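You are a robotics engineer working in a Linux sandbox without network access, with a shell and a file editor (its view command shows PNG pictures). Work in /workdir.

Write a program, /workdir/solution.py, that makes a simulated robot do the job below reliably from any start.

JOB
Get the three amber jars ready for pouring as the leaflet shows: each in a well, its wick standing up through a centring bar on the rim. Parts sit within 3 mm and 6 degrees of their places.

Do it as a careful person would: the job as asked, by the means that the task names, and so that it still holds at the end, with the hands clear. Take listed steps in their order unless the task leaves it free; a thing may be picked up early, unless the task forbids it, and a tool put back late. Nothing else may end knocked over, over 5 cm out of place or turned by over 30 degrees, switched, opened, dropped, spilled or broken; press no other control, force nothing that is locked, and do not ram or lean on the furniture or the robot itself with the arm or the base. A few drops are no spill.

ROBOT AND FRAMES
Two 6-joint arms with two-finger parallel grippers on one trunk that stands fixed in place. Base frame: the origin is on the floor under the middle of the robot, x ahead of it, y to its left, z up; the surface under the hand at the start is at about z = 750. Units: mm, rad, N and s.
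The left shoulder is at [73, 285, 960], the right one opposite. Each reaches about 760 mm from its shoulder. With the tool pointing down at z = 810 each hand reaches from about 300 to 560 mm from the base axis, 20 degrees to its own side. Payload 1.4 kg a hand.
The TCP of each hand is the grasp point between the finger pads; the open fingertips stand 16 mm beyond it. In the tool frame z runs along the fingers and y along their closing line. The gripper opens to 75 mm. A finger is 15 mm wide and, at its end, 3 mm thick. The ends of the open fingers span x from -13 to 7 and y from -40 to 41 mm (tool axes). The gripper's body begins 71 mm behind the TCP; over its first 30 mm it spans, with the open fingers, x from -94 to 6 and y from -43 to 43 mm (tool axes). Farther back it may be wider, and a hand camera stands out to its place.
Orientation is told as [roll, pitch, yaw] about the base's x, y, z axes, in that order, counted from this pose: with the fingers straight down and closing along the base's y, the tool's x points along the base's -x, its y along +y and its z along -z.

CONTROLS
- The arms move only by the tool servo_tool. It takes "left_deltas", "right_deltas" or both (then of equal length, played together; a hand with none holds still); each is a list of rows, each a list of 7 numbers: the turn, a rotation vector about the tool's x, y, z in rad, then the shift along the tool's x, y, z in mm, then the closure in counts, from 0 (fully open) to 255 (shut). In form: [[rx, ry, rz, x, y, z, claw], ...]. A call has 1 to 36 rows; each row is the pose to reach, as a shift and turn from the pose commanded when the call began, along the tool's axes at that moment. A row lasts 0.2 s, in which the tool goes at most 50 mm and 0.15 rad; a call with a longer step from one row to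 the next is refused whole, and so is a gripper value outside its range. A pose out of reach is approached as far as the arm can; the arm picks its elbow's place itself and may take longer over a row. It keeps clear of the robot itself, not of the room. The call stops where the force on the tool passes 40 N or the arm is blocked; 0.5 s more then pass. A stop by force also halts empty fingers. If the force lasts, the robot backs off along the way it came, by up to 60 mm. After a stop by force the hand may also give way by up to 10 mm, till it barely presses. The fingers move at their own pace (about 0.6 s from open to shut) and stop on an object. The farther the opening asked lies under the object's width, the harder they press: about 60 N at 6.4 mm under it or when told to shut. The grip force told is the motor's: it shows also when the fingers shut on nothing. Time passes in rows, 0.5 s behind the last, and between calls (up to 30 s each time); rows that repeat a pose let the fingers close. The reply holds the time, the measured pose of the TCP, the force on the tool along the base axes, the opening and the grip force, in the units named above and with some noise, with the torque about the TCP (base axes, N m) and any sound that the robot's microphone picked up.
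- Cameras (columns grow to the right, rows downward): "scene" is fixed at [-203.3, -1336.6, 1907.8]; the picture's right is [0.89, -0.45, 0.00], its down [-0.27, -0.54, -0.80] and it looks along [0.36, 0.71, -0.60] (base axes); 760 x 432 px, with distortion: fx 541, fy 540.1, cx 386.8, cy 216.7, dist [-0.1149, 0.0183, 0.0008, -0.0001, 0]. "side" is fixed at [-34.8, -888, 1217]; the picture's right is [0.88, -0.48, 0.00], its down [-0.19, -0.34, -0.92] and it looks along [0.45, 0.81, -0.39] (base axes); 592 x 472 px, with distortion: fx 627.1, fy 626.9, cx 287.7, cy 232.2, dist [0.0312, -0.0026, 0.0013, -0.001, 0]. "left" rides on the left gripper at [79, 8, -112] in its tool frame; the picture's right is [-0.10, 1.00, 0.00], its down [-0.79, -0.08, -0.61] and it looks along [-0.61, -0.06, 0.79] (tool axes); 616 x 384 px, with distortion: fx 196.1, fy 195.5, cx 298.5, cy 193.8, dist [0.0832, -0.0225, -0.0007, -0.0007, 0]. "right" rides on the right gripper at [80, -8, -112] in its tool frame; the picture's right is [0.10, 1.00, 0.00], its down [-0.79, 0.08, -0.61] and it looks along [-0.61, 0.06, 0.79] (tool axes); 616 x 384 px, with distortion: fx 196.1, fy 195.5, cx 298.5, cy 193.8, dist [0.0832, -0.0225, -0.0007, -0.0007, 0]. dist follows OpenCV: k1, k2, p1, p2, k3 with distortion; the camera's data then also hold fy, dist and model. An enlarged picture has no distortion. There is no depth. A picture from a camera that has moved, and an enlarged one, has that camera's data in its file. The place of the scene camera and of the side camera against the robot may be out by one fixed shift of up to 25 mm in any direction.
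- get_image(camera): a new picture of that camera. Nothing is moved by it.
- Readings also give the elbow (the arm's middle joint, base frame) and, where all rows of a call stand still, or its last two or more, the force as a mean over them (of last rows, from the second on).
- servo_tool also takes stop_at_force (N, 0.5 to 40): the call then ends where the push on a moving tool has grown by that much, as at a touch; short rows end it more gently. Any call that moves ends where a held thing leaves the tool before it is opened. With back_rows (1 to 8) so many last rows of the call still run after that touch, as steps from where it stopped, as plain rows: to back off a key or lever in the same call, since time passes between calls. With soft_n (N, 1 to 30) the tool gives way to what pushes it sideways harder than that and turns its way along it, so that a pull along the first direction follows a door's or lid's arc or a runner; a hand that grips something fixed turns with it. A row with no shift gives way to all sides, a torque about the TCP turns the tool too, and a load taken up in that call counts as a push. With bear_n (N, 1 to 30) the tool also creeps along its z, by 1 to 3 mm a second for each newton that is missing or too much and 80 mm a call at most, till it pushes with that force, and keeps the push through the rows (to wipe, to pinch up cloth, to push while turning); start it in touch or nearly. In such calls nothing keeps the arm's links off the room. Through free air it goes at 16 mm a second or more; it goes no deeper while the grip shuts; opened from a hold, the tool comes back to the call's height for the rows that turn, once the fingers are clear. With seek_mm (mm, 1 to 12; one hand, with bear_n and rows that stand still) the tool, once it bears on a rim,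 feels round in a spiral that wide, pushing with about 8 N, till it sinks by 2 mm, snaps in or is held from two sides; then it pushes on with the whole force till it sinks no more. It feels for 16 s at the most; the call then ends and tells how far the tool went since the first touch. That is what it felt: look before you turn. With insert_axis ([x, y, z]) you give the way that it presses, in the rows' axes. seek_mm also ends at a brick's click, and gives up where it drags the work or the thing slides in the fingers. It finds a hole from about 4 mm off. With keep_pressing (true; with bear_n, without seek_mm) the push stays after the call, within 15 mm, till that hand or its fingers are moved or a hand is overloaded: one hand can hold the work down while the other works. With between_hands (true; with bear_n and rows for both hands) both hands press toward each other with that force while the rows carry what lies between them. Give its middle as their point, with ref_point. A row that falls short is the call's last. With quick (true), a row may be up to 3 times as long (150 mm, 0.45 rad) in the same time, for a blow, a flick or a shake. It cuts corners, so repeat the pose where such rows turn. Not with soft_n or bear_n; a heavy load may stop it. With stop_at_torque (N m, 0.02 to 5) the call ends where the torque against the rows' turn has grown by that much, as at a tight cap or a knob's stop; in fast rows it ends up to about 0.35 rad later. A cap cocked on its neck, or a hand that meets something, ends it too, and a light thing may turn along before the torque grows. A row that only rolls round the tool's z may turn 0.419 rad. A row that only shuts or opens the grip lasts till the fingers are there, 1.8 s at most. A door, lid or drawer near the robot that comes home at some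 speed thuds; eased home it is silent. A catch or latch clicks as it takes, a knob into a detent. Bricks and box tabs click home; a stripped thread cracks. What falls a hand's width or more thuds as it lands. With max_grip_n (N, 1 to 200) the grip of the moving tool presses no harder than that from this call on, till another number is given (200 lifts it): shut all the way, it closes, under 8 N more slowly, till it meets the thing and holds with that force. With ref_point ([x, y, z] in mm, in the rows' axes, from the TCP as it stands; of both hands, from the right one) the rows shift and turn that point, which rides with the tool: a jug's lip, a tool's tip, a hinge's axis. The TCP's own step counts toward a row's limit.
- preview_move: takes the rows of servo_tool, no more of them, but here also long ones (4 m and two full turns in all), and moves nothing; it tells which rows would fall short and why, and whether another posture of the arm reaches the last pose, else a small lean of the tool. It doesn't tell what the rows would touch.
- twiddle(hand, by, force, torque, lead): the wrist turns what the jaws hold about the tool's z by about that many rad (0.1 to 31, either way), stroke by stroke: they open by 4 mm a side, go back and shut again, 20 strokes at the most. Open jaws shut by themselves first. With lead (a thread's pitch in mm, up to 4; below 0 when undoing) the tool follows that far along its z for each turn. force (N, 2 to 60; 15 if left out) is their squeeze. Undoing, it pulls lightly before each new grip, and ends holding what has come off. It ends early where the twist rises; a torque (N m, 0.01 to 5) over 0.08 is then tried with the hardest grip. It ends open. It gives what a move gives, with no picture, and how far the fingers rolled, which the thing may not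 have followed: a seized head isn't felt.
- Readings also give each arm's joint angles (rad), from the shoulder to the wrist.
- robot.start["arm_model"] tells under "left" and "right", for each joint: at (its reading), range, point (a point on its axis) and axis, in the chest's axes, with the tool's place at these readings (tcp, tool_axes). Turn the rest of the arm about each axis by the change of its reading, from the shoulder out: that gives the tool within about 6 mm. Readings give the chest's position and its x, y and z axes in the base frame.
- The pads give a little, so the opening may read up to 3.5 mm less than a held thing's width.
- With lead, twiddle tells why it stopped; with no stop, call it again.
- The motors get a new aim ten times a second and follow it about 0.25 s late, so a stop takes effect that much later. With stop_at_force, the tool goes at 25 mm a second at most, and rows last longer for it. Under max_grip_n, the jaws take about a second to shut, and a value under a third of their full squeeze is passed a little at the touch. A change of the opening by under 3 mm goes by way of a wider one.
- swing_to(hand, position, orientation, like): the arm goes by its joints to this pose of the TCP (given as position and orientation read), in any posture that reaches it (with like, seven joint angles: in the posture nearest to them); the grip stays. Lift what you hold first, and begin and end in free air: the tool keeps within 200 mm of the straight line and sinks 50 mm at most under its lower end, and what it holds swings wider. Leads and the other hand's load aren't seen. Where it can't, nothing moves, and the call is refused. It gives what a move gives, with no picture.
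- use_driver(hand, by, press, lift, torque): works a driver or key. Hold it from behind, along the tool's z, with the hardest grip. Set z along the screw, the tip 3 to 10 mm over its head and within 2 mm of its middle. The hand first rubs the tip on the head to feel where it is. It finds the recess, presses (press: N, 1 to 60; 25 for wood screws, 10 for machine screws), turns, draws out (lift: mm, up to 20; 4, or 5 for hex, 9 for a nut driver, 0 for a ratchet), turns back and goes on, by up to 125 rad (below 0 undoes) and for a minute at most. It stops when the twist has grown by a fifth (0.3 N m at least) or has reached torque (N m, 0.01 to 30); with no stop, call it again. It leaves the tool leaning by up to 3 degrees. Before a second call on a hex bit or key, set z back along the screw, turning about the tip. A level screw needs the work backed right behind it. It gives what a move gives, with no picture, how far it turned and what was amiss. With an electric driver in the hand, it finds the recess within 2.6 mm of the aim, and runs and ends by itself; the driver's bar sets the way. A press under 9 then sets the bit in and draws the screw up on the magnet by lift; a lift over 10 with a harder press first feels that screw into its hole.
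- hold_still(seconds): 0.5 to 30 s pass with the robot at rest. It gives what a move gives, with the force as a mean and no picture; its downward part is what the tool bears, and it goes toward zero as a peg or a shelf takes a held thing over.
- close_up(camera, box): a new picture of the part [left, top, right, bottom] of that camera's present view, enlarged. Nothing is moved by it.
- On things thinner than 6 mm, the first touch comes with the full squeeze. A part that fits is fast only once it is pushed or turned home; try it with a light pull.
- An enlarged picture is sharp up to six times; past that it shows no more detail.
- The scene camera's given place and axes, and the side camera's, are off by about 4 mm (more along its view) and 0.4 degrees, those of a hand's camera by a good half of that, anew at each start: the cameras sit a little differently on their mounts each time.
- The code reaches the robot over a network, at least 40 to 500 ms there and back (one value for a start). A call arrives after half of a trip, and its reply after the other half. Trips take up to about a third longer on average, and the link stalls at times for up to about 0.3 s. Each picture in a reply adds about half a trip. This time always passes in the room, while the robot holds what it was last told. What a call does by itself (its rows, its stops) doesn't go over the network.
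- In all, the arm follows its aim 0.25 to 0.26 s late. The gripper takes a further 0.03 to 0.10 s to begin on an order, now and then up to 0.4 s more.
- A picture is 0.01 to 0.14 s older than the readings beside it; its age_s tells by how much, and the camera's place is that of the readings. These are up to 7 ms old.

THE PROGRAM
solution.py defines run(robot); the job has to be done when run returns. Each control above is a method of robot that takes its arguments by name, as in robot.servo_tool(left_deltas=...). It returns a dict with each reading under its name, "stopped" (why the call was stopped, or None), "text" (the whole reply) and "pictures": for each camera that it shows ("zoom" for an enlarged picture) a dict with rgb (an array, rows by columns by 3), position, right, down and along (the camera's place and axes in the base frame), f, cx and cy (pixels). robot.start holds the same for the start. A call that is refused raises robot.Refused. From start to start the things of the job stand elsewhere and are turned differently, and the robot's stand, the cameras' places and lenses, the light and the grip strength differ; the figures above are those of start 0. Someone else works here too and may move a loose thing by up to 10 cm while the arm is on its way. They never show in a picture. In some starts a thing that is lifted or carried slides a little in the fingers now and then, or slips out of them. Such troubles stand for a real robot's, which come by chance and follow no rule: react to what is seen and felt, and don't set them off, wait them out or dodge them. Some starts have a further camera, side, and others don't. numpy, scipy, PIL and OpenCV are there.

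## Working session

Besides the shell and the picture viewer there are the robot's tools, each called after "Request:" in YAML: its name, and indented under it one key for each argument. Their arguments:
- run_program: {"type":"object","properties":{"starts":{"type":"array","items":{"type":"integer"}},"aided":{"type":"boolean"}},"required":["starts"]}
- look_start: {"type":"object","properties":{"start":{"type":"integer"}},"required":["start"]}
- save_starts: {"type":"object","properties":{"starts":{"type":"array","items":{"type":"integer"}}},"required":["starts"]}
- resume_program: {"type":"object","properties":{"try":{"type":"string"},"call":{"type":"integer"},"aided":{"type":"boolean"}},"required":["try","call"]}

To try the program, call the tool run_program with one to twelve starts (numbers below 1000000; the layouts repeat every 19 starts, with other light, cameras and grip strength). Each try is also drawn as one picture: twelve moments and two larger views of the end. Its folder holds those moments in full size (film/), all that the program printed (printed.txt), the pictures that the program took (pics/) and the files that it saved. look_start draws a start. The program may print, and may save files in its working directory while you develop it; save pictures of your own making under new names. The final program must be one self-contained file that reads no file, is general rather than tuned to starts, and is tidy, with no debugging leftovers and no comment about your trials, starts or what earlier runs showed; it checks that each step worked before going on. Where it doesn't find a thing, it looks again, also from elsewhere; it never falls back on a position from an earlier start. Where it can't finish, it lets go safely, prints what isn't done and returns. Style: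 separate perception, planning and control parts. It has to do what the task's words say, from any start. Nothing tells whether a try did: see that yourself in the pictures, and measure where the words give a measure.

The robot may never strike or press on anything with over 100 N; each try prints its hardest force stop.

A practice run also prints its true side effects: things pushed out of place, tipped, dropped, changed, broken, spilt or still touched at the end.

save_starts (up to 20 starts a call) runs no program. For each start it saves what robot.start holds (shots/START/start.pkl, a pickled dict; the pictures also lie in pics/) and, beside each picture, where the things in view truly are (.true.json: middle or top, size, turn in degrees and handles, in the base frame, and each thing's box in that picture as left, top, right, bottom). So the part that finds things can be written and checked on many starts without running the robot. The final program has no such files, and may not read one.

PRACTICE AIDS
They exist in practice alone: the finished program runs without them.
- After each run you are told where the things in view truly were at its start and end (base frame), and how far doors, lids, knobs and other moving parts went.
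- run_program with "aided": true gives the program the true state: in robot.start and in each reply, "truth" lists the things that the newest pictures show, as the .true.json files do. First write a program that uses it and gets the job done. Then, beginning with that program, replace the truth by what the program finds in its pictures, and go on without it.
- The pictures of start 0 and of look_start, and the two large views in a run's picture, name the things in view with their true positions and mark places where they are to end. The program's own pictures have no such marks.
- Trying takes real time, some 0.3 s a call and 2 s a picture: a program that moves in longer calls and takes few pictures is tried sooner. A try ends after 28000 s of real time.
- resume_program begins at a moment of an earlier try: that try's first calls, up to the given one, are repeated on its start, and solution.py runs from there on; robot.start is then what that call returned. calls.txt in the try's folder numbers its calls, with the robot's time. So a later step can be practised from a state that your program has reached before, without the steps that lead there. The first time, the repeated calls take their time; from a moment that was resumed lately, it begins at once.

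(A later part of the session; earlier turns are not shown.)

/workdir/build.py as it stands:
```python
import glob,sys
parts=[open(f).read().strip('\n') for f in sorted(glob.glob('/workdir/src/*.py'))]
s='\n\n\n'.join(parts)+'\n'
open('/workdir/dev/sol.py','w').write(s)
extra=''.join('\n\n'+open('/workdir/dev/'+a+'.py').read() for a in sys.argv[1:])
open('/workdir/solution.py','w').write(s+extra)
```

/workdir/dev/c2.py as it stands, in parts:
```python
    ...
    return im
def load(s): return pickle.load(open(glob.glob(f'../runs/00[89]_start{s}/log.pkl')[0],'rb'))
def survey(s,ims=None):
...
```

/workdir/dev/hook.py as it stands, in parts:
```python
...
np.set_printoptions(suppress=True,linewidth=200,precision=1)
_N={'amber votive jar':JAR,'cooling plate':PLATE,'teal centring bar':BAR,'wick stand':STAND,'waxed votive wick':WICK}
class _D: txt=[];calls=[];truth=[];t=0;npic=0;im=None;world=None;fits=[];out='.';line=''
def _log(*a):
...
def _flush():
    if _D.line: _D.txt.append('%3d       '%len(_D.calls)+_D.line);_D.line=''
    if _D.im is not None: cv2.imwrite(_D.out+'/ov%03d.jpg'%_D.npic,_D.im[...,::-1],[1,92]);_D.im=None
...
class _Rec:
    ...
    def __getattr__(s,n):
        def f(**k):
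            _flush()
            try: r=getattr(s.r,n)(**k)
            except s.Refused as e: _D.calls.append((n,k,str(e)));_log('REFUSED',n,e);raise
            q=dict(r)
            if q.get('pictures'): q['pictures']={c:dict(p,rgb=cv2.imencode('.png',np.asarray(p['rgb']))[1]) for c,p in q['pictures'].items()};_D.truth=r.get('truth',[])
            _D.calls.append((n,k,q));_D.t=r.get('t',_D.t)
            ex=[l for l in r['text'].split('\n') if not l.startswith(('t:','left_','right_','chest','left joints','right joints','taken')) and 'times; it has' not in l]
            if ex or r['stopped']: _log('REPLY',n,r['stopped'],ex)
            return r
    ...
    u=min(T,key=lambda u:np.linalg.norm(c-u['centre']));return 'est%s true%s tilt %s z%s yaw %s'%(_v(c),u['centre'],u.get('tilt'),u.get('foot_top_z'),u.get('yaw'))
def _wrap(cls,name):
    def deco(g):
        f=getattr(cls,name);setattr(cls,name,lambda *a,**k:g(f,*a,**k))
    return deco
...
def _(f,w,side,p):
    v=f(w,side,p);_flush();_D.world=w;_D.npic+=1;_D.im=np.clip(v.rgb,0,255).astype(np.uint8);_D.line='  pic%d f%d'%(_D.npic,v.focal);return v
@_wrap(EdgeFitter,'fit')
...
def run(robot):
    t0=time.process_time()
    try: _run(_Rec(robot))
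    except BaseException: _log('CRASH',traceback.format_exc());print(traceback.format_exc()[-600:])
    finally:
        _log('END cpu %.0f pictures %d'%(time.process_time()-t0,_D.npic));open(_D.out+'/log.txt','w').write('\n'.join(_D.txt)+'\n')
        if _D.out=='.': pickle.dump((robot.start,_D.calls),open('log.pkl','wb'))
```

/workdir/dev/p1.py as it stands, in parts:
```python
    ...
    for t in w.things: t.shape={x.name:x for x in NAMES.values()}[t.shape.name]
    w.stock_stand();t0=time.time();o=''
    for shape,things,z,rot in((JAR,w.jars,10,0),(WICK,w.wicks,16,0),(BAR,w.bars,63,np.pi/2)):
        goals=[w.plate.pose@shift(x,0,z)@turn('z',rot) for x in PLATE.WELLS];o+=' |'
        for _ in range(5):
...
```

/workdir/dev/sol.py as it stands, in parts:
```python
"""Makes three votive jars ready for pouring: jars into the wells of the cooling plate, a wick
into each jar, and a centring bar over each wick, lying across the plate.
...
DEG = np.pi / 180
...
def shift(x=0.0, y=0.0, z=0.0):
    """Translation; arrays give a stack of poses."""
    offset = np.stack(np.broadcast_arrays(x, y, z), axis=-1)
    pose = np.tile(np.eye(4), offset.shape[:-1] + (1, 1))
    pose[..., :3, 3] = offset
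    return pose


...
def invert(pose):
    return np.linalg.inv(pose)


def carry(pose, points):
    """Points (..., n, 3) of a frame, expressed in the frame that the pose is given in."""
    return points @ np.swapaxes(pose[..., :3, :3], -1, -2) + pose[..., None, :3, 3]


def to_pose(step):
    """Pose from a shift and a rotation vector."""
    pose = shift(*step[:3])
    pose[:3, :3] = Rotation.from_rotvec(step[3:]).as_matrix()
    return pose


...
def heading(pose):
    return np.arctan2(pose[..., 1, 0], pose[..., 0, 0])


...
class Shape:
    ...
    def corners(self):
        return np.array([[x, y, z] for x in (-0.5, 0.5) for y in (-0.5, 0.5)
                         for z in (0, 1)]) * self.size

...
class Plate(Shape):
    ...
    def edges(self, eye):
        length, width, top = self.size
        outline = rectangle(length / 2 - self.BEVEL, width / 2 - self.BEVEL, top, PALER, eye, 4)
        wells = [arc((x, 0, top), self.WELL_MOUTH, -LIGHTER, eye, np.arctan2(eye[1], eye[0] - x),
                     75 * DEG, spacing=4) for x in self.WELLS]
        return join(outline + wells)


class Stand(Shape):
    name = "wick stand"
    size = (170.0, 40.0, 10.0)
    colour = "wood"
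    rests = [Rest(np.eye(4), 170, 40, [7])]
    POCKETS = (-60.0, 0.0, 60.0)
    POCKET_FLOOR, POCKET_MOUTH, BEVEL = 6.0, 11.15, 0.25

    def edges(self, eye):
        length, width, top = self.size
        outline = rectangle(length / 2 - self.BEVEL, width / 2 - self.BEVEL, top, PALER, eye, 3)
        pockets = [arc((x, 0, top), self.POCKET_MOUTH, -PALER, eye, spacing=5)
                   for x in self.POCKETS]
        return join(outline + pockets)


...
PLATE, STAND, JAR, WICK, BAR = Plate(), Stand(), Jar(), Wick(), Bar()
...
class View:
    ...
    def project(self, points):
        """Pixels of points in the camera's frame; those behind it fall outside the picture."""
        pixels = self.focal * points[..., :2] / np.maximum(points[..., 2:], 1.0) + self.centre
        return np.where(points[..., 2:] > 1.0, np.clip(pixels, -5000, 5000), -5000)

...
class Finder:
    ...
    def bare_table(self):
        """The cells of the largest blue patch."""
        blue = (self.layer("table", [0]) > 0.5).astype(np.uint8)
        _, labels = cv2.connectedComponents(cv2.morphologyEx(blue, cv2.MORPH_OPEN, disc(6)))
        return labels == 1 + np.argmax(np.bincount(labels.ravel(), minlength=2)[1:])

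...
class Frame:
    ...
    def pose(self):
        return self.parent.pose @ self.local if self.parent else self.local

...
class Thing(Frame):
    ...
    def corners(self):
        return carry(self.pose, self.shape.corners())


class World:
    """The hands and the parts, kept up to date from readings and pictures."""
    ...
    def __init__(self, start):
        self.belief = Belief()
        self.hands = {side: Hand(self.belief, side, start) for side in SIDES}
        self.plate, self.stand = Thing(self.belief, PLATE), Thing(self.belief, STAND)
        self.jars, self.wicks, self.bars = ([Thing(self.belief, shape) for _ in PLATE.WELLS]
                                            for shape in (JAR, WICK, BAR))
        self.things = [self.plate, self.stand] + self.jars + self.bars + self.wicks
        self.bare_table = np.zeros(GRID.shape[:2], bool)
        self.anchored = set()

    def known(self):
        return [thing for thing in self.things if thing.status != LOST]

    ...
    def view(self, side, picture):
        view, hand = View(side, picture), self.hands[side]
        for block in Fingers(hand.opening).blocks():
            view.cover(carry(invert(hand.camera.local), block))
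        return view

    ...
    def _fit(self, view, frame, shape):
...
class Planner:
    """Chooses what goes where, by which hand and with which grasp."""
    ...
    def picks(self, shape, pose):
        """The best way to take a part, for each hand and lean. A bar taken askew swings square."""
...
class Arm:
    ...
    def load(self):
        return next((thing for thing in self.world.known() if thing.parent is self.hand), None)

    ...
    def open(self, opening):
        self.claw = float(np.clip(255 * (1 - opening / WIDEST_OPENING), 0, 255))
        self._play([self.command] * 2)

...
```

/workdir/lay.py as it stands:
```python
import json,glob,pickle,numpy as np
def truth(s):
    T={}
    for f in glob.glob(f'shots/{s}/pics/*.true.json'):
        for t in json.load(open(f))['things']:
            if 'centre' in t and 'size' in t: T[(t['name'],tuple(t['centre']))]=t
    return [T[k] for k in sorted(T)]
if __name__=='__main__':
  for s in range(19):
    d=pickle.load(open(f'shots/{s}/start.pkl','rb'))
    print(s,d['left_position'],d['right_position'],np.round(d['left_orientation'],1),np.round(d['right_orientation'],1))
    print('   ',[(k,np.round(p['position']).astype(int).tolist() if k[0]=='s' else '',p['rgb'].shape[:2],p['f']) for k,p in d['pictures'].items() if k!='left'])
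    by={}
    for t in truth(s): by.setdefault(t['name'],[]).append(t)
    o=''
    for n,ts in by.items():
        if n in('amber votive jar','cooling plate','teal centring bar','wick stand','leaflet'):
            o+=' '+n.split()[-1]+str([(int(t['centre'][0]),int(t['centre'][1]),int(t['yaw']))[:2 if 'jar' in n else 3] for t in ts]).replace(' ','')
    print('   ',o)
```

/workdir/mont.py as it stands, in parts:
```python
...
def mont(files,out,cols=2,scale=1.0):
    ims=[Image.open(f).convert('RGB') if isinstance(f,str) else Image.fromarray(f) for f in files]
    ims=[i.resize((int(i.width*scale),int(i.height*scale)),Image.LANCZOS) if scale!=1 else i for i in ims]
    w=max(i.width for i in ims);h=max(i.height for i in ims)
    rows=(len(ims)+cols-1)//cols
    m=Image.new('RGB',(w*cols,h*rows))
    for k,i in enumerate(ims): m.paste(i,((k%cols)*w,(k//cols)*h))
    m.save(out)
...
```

View /workdir/pics/a.png

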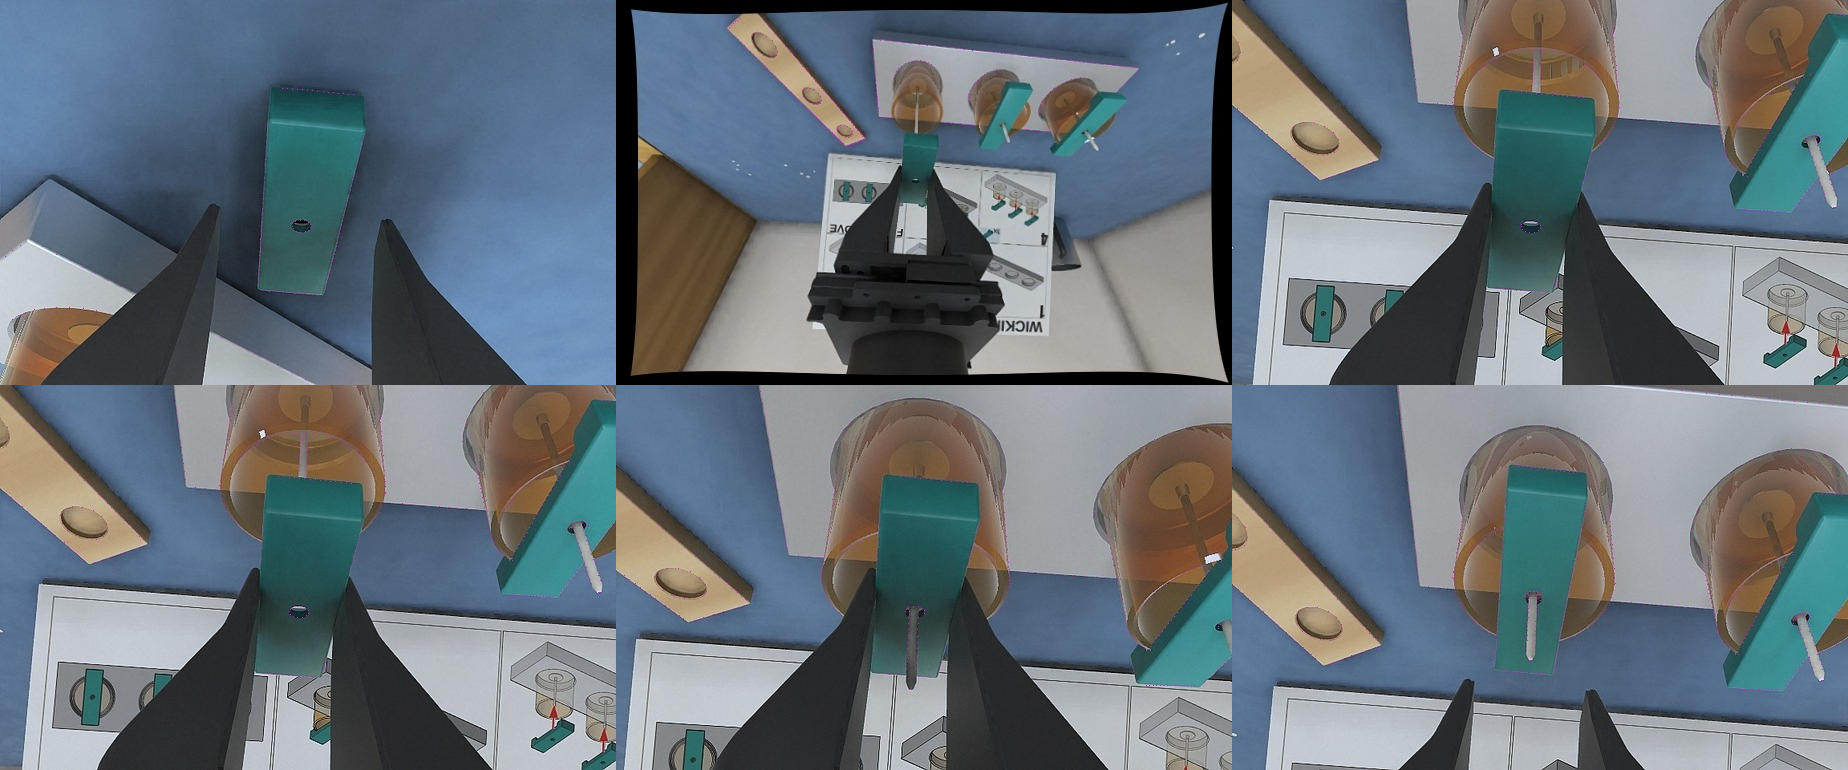

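```bash
cd /workdir && awk '($1>=56&&$1<=80)||($1>=131&&$1<=166)||($1>=266)' runs/011_start10/log.txt | cut -c1-150
```

```text
 56         pic24 f553 plate:95~1.1 jar0:85/85 jar1:100 jar2:100~1.1
 56   126   held (0.9,-0.5,-0.9) est(391.5,128.8,807.2) true[392.0, 130.0, 807.0] tilt 0 z[778.0, 836.0] yaw 35.0
 56   126 PLACE jar1 on plate (0.0,0.0,12.0)
 58         pic25 f196 plate:96~3.9 stand:98 bar0:68/76 bar1:85/87
 59         pic26 f515 plate:95 jar0:92 jar1:97 bar1:90
 60   138     slide (-1.6,-3.7,-10.1) miss (2.1,0.8,2.7) q [-4 -4 -3  3  0  0]
 64   160     settle (-2.1,-0.8,-9.7) miss (-1.3,0.1,-0.7) q [ 2  1 -1  4  3  3]
 65         pic27 f553 plate:94~1.4 jar0:91 jar1:81/82 bar1:95
 66   166     settle (0.9,-1.2,1.4) miss (0.8,0.4,-0.3) q [-2  1 -1  0  0  1]
 67         pic28 f553 plate:94 jar0:90 jar1:83/83 bar1:100
 68   170     slide (-0.3,-0.0,-17.3) miss (0.2,-0.1,2.0) q [ 0 -6  4 -3  1  0]
 69         pic29 f553 plate:93 jar0:93 jar1:77/77 bar1:90
 70   176     settle (-0.3,0.1,16.0) miss (0.0,1.1,1.1) q [-2 -2 -2  7 -2 -2]
 71         pic30 f553 plate:94 jar0:90 jar1:89 bar1:92
 72   180     slide (0.6,-0.9,-19.1) miss (0.2,-0.3,1.9) q [ 0 -5  3 -2  2  3]
 73         pic31 f553 plate:91 jar0:93 jar1:77/77 bar1:95
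 74   186     settle (-0.3,0.3,16.1) miss (-0.1,0.2,0.1) q [-1 -2  3 -2 -1  1]
 75         pic32 f553 plate:94 jar0:90 jar1:90 bar1:95
 76   190     slide (0.3,-0.1,-18.2) miss (-0.2,-0.3,1.6) q [ 0 -8  9 -8 -2  0]
 77         pic33 f553 plate:94 jar0:96 jar1:76/76 bar1:95
 79   195     slide (0.0,0.0,50.0) miss (-1.2,1.9,-4.2) q [0 4 6 0 1 0]
 80         pic34 f559 plate:95 jar0:87/90 jar1:93 bar1:100
 80   195   PLACED jar1 True (0.2,0.3,-0.0,0.1,-0.0,0.2) est(414.0,-99.9,790.8) true[414.0, -99.0, 791.0] tilt 0 z[762.0, 820.0] yaw 7.0
 80   195 PICK jar2 left (555.3,197.2,750.0) tilt 0 cost 1.1 lean 40 q [ 0.2  0.7  1.8 -0.1  1.6 -0. ] open 75
131         pic53 f553 stand:100 wick0:98 wick1:89 wick2:97
131   331   held (0.9,-0.7,-0.7) est(396.6,-349.3,826.0) true[395.0, -350.0, 826.0] tilt 0 z[785.0, 868.0] yaw -61.0
131   331 PLACE wick0 on jar2 (0.0,0.0,6.0)
133         pic54 f196 plate:99~2.8 stand:100 bar1:96 bar2:98~1.2
134         pic55 f557 plate:100 stand:100 jar0:96 jar1:96 jar2:93 wick0:96 wick2:87/89
135   340     slide (0.6,3.4,-9.0) miss (-0.1,-0.6,-0.1) q [-1  2 -3  4  0 -3]
136   347     settle (0.1,0.6,-57.9) miss (0.3,-0.2,-0.2) q [-1  2 -2  1 -1  0]
137         pic56 f553 plate:100~1.4 stand:100 jar1:100 jar2:98 wick0:100
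138   353     settle (-0.3,1.2,0.4) miss (-0.3,0.3,0.8) q [ 1  0 -4  7  1  5]
139         pic57 f553 plate:100 stand:100 jar1:100 jar2:96 wick0:100
140   356     slide (0.4,0.2,-7.5) miss (-2.1,-0.4,-0.1) q [ 1  3 -4 14  1  0]
141         pic58 f553 plate:100 stand:100 jar1:100 jar2:97 wick0:100
142   363     settle (2.3,0.8,6.4) miss (0.0,-0.8,-0.8) q [-2  0  3 -4  0 -3]
143         pic59 f553 plate:100~1.0 stand:100 jar1:100 jar2:97 wick0:100
144   369     settle (-0.1,1.6,0.6) miss (-0.8,-0.2,-0.9) q [ 0  2  1  1 -1  0]
145         pic60 f553 plate:100 stand:100 jar1:100 jar2:98 wick0:100
147   381     settle (0.9,0.8,1.1) miss (-0.4,-0.7,-0.9) q [-2  1  2 -1 -1  0]
148         pic61 f553 plate:100 stand:100 jar1:98 jar2:97 wick0:100
149   383     slide (0.7,0.4,-5.8) miss (0.2,-0.2,0.8) q [-1 -3  1 -1 -1  0]
150         pic62 f553 plate:100 stand:100 jar1:100 jar2:96 wick0:100
152   389     slide (0.0,0.0,50.0) miss (-1.0,-0.8,-2.4) q [-2  5  2  0 -2 -2]
153         pic63 f557 plate:100 stand:100 jar0:95 jar1:94 jar2:87/86 wick0:100 wick2:100
153   389   PLACED wick0 True (0.1,-0.7,0.0,0.0,-0.0,0.0) est(416.7,-186.3,809.9) true[416.0, -188.0, 810.0] tilt 0 z[769.0, 852.0] yaw -39.0
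153   389 PICK wick1 right (448.8,-319.1,756.1) tilt 0 cost 0.7 lean 20 q [-0.   0.4  2.   0.4  1.6 -0. ] open 30
156         pic64 f196 plate:100~2.4 stand:100
157         pic65 f559 plate:100 stand:100 wick1:100 wick2:97
158   399     slide (-0.4,-1.7,-20.7) miss (-0.7,0.4,-0.4) q [ 0 -2  4 -3 -2 -2]
159   402     slide (0.7,-0.4,-24.6) miss (0.8,0.4,0.4) q [ 0  2 -4  2 -2 -2]
160         pic66 f555 stand:100~1.2 wick1:100
161   408     settle (-1.5,-1.1,-0.6) miss (0.7,-0.5,-0.1) q [-1  2 -2  0  1  1]
162         pic67 f555 stand:99 wick1:100
163   410     slide (-1.1,0.5,-5.8) miss (-0.8,-0.5,-0.0) q [-1 -1  1  2  0  0]
164   412     shut 1.3
165   415     slide (0.0,0.0,30.0) miss (-1.7,0.1,-2.4) q [ 0  1  8 -6  0  0]
166         pic68 f550 plate:100 stand:98 wick1:98 wick2:100
166   415   held (0.7,-0.3,0.0) est(447.0,-319.4,825.5) true[445.0, -321.0, 825.0] tilt 0 z[783.0, 866.0] yaw -62.0
166   415 PLACE wick1 on jar1 (0.0,0.0,6.0)
266         pic106 f552 plate:100~1.1 jar2:92 bar1:92
266   664   held (1.9,0.1,1.2) est(321.0,-184.2,785.8) true[320.0, -186.0, 786.0] tilt 0 z[780.0, 792.0] yaw -135.0
266   664 PLACE bar1 on jar2 (0.0,0.0,53.0)
268         pic107 f196 plate:100~2.7 stand:96
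269         pic108 f521 plate:100 stand:95 jar1:92 jar2:85/83 bar0:73/97~4.8 bar1:84/84 wick0:100 wick1:94
270   674     slide (2.7,-0.8,-8.0) miss (-0.3,0.1,-0.1) q [ 3  4 -5  7  5  0]
272   686     settle (0.3,-0.1,-31.9) miss (-0.0,0.7,-0.1) q [ 1  3 -4  3 -1 -1]
273         pic109 f552 plate:100 stand:98 jar1:86/92 jar2:93 bar0:96~1.2 bar1:93 wick0:100 wick1:91
274   692     slide (-0.3,0.5,-37.3) miss (0.2,-0.4,-0.2) q [-1  1  0  0  0 -1]
275         pic110 f552 plate:100 stand:100 jar1:94 jar2:98 bar0:88~2.1 bar1:90 wick0:100
278   710     settle (-0.7,0.8,37.7) miss (-0.5,0.2,0.1) q [1 0 0 2 1 0]
279         pic111 f552 plate:100 stand:100 jar1:97 jar2:92 bar0:93 bar1:93 wick0:100 wick1:96
280   715     slide (-0.0,-0.2,-37.8) miss (0.1,-0.2,0.1) q [ 0  2 -3  5  1  2]
281         pic112 f552 plate:100 stand:100 jar1:94 jar2:84/100~1.5 bar0:91 bar1:92 wick0:100
283   721     slide (0.0,0.0,50.0) miss (-0.6,-0.3,-1.6) q [ 0  5  0  2  0 -2]
284         pic113 f557 plate:100 stand:98 jar1:95 jar2:90 bar0:90 bar1:82/99~4.1 wick0:94 wick1:100
284   721   PLACED bar1 True (-1.6,-0.2,-3.8,-0.0,0.8,2.3) est(415.4,-186.8,818.0) true[414.0, -188.0, 820.0] tilt 0 z[814.0, 826.0] yaw 179.0
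285   728 END cpu 75 pictures 113
```

```bash
cd /workdir
python - <<'E'
s=open('dev/hook.py').read()
s=s.replace("class _D: txt=[];","class _D: snaps=[];wall={};txt=[];")
s=s.replace("            try: r=getattr(s.r,n)(**k)\n","            t0=time.time()\n            try: r=getattr(s.r,n)(**k);_D.wall[n]=round(_D.wall.get(n,0)+time.time()-t0,1)\n")
s=s.replace("    v=f(w,side,p);_flush();","    _D.snaps.append(_snap(w,side));v=f(w,side,p);_flush();")
s=s.replace("def _wrap(cls,name):",'''def _snap(w,side):
    F=w.belief.frames
    return pickle.dumps(dict(call=len(_D.calls),side=side,cov=w.belief.covariance,bare=np.packbits(w.bare_table),anchored=w.anchored,frames=[dict({k:v for k,v in vars(f).items() if k not in('belief','parent','shape','camera','kinematics')},parent=F.index(f.parent) if getattr(f,'parent',None) else None) for f in F]))
def _wrap(cls,name):''')
s=s.replace("_D.npic));open","_D.npic),_D.wall);open").replace("pickle.dump((robot.start,_D.calls),","pickle.dump((robot.start,_D.calls,_D.snaps),")
open('dev/hook.py','w').write(s)
E
python build.py hook
cat > dev/replay.py <<'E'
import sys,pickle,runpy,cv2,os
d=sys.argv[1];L=pickle.load(open(d+'/log.pkl','rb'));g=runpy.run_path('/workdir/solution.py')
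class R:
    start=L[0];i=0
    class Refused(Exception): pass
    def __getattr__(s,n):
        def f(**k):
            m,_,r=L[1][R.i];R.i+=1;assert m==n,(R.i,m,n)
            if isinstance(r,str): raise s.Refused(r)
            return dict(r,pictures={c:dict(p,rgb=cv2.imdecode(p['rgb'],1)) for c,p in (r.get('pictures') or {}).items()})
        return f
os.makedirs(d+'/re',exist_ok=True);os.chdir(d+'/re');g['run'](R())
E
cat > dev/snap.py <<'E'
from sol import *
import pickle,glob,sys,time,os
sys.path.append('/workdir');from mont import mont
np.set_printoptions(suppress=True,linewidth=180,precision=1)
NAMES={'amber votive jar':JAR,'cooling plate':PLATE,'teal centring bar':BAR,'wick stand':STAND,'waxed votive wick':WICK}
class Run:
    def __init__(s,name):
        d='/workdir/runs/'+name;s.start,s.calls,s.snaps=pickle.load(open(d+'/re/log.pkl' if os.path.exists(d+'/re/log.pkl') else d+'/log.pkl','rb'));s.n=len(s.snaps)
    def get(s,i):
        S=pickle.loads(s.snaps[i-1]);w=World(s.start);F=w.belief.frames;w.belief.covariance=S['cov'];w.anchored=S['anchored']
        w.bare_table=np.unpackbits(S['bare'])[:w.bare_table.size].reshape(w.bare_table.shape)>0
        for f,d in zip(F,S['frames']):
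            p=d.pop('parent');vars(f).update(d)
            if isinstance(f,Frame): f.parent=None if p is None else F[p]
        r=s.calls[S['call']-1][2];p=list(r['pictures'].values())[0]
        return w,w.view(S['side'],dict(p,rgb=cv2.imdecode(p['rgb'],1))),[t for t in r.get('truth',[]) if t['name'] in NAMES]
def draw(w,v,k=1):
    im=cv2.resize(np.clip(v.rgb,0,255).astype(np.uint8),None,fx=k,fy=k,interpolation=cv2.INTER_CUBIC);cam=w.hands[v.camera].camera.pose
    for t in w.known():
        P=invert(cam)@t.pose
        for u in (v.project(carry(P,t.shape.edges(invert(P)[:3,3]).points))+.5)*k-.5: cv2.circle(im,(round(u[0]),round(u[1])),k//3,(255,0,255),-1)
    return im
def true_of(t,T):
    c=t.corners().mean(0);T=[u for u in T if NAMES[u['name']] is t.shape]
    return min(T,key=lambda u:np.linalg.norm(c-u['centre'])) if T else None
E
(python dev/replay.py /workdir/runs/011_start10 & python dev/replay.py /workdir/runs/011_start2; wait); tail -qn1 runs/011*/re/log.txt
cd dev; cat > x.py <<'E'
from snap import *
R=Run('011_start10');ims=[]
for i in (105,106,112,113):
    w,v,T=R.get(i);b=w.bars[1]
    if i==113: b.local=shift(z=-1)@b.local
    print(i,[(t.shape.name[-3:],t.corners().mean(0)-true_of(t,T)['centre']) for t in (w.plate,w.jars[2],b)])
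    f=w._fit(v,b,BAR);print(f.step*[1,1,1,57,57,57],f.support);b.local=b.local@to_pose(f.step)
    ims.append(draw(w,v,3)[180:960,690:1170])
mont(ims,'../pics/a.png',4,1)
E
python x.py
```

```text
285   728 END cpu 73 pictures 113 {'swing_to': 0.0, 'close_up': 0.0, 'servo_tool': 0.0, 'get_image': 0.0}
279   652 END cpu 71 pictures 110 {'swing_to': 0.0, 'close_up': 0.0, 'servo_tool': 0.0, 'get_image': 0.0}
105 [('ate', array([-1. ,  0.8, -0.3])), ('jar', array([-0.7,  1.5,  0.3])), ('bar', array([-0.2,  1.1,  0.1]))]
[-0.1  0.8 -0.3  0.1  0.   0. ] 1.0
106 [('ate', array([-1. ,  0.8, -0.3])), ('jar', array([-0.8,  1.5,  0.3])), ('bar', array([0.7, 2.1, 0.3]))]
[ 0.3  0.1 -0.3  0.   0.1  0. ] 0.9206349206349206
112 [('ate', array([-1. ,  0.6, -0.2])), ('jar', array([1.2, 1.3, 0.4])), ('bar', array([ 1.3,  1.1, -1. ]))]
[ 0.1  0.  -0.1  0.  -0.  -0. ] 0.9272727272727272
113 [('ate', array([-1. ,  0.6, -0.2])), ('jar', array([-0.1,  1.1,  0.6])), ('bar', array([-0.1,  1.1,  0.6]))]
[-0.5  0.2 -1.1  0.2 -0.3  2.2] 1.0
```

View /workdir/pics/a.png

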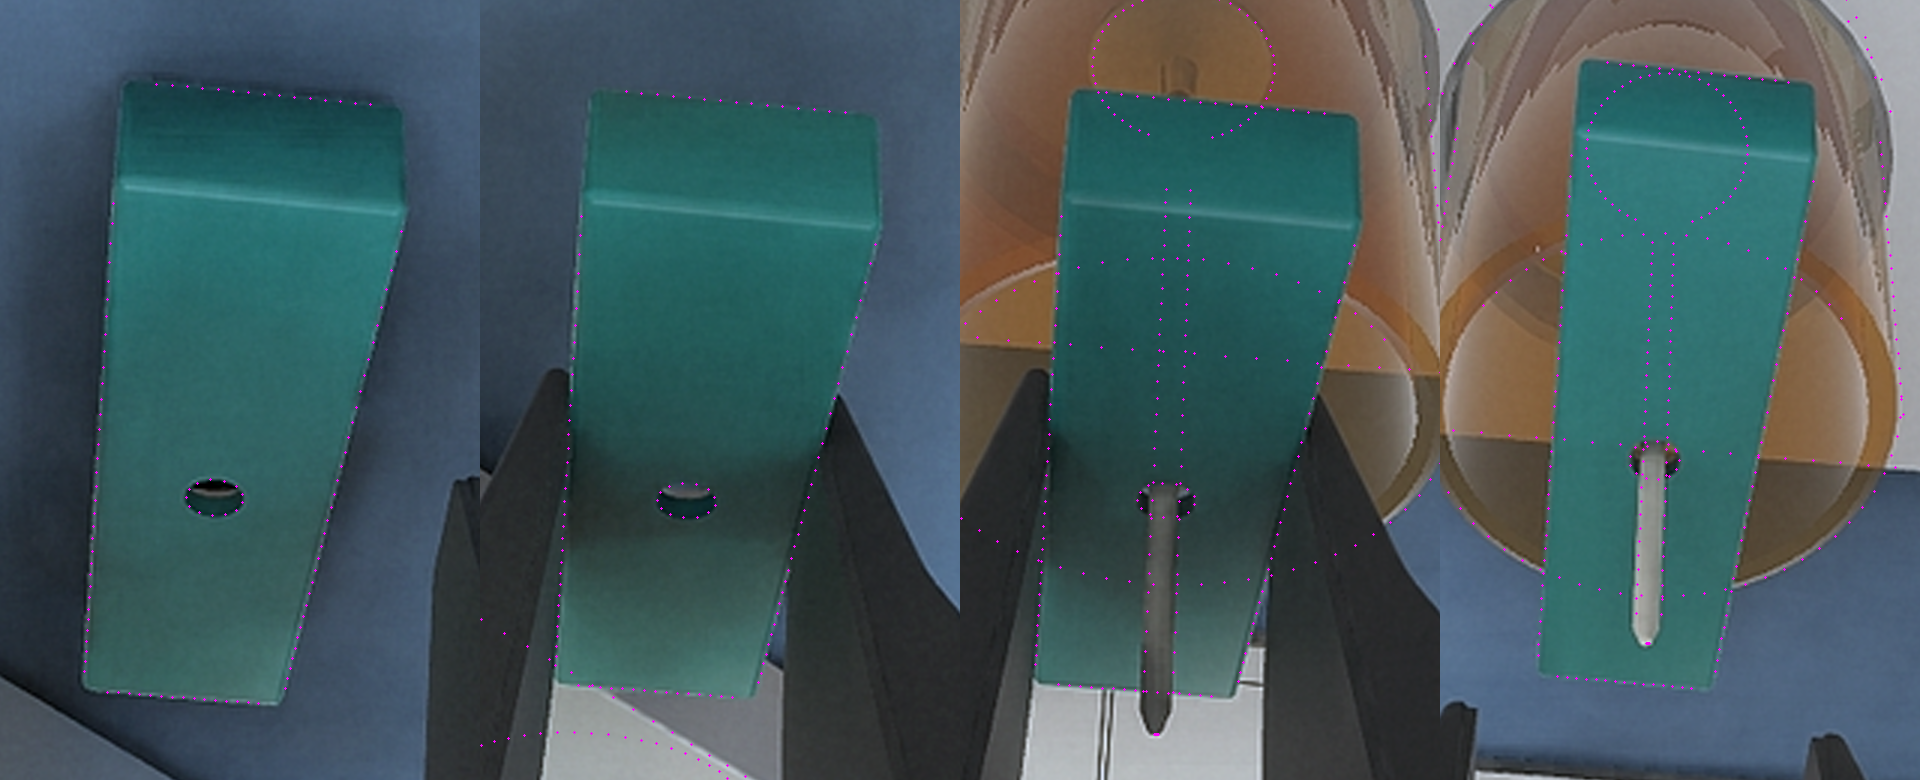

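```bash
cd /workdir && python lay.py | sed -n 6p; cd dev; cat > x.py <<'E'
from c2 import *
w=pickle.load(open('/tmp/w1.pkl','rb'))
for t in w.things: t.shape={x.name:x for x in NAMES.values()}[t.shape.name]
for j,x in zip(w.jars,PLATE.WELLS): j.local=w.plate.pose@shift(x,0,12)
P=Planner(w)
for b in w.bars:
    p=min(P.picks(BAR,b.pose),key=lambda p:p.cost);print(b.pose[:3,3],heading(b.pose)/DEG,p.cost,p.side,p.opening)
ims=[];survey(1,ims);mont(ims[:6],'../pics/a.png',3,1)
E
python x.py; ls ../shots/1/pics
```

```text
     jar[(415,240),(564,276),(625,158)] plate[(515,-50,-90)] bar[(391,-95,139),(475,-221,169),(643,-124,-24)] stand[(514,-300,-78)]
[ 477.8 -219.1  750. ] -11.044265800367558 1.1065237075691008 right 44.0
[ 645.7 -122.3  749.9] -23.610829107689412 1000.0 left 0.0
[393.2 -93.7 750.1] -40.9713631456582 0.8302742802809986 left 44.0
000_left.json
000_left.png
000_left.true.json
000_right.json
000_right.png
000_right.true.json
000_scene.json
000_scene.png
000_scene.true.json
000_side.json
000_side.png
000_side.true.json
```

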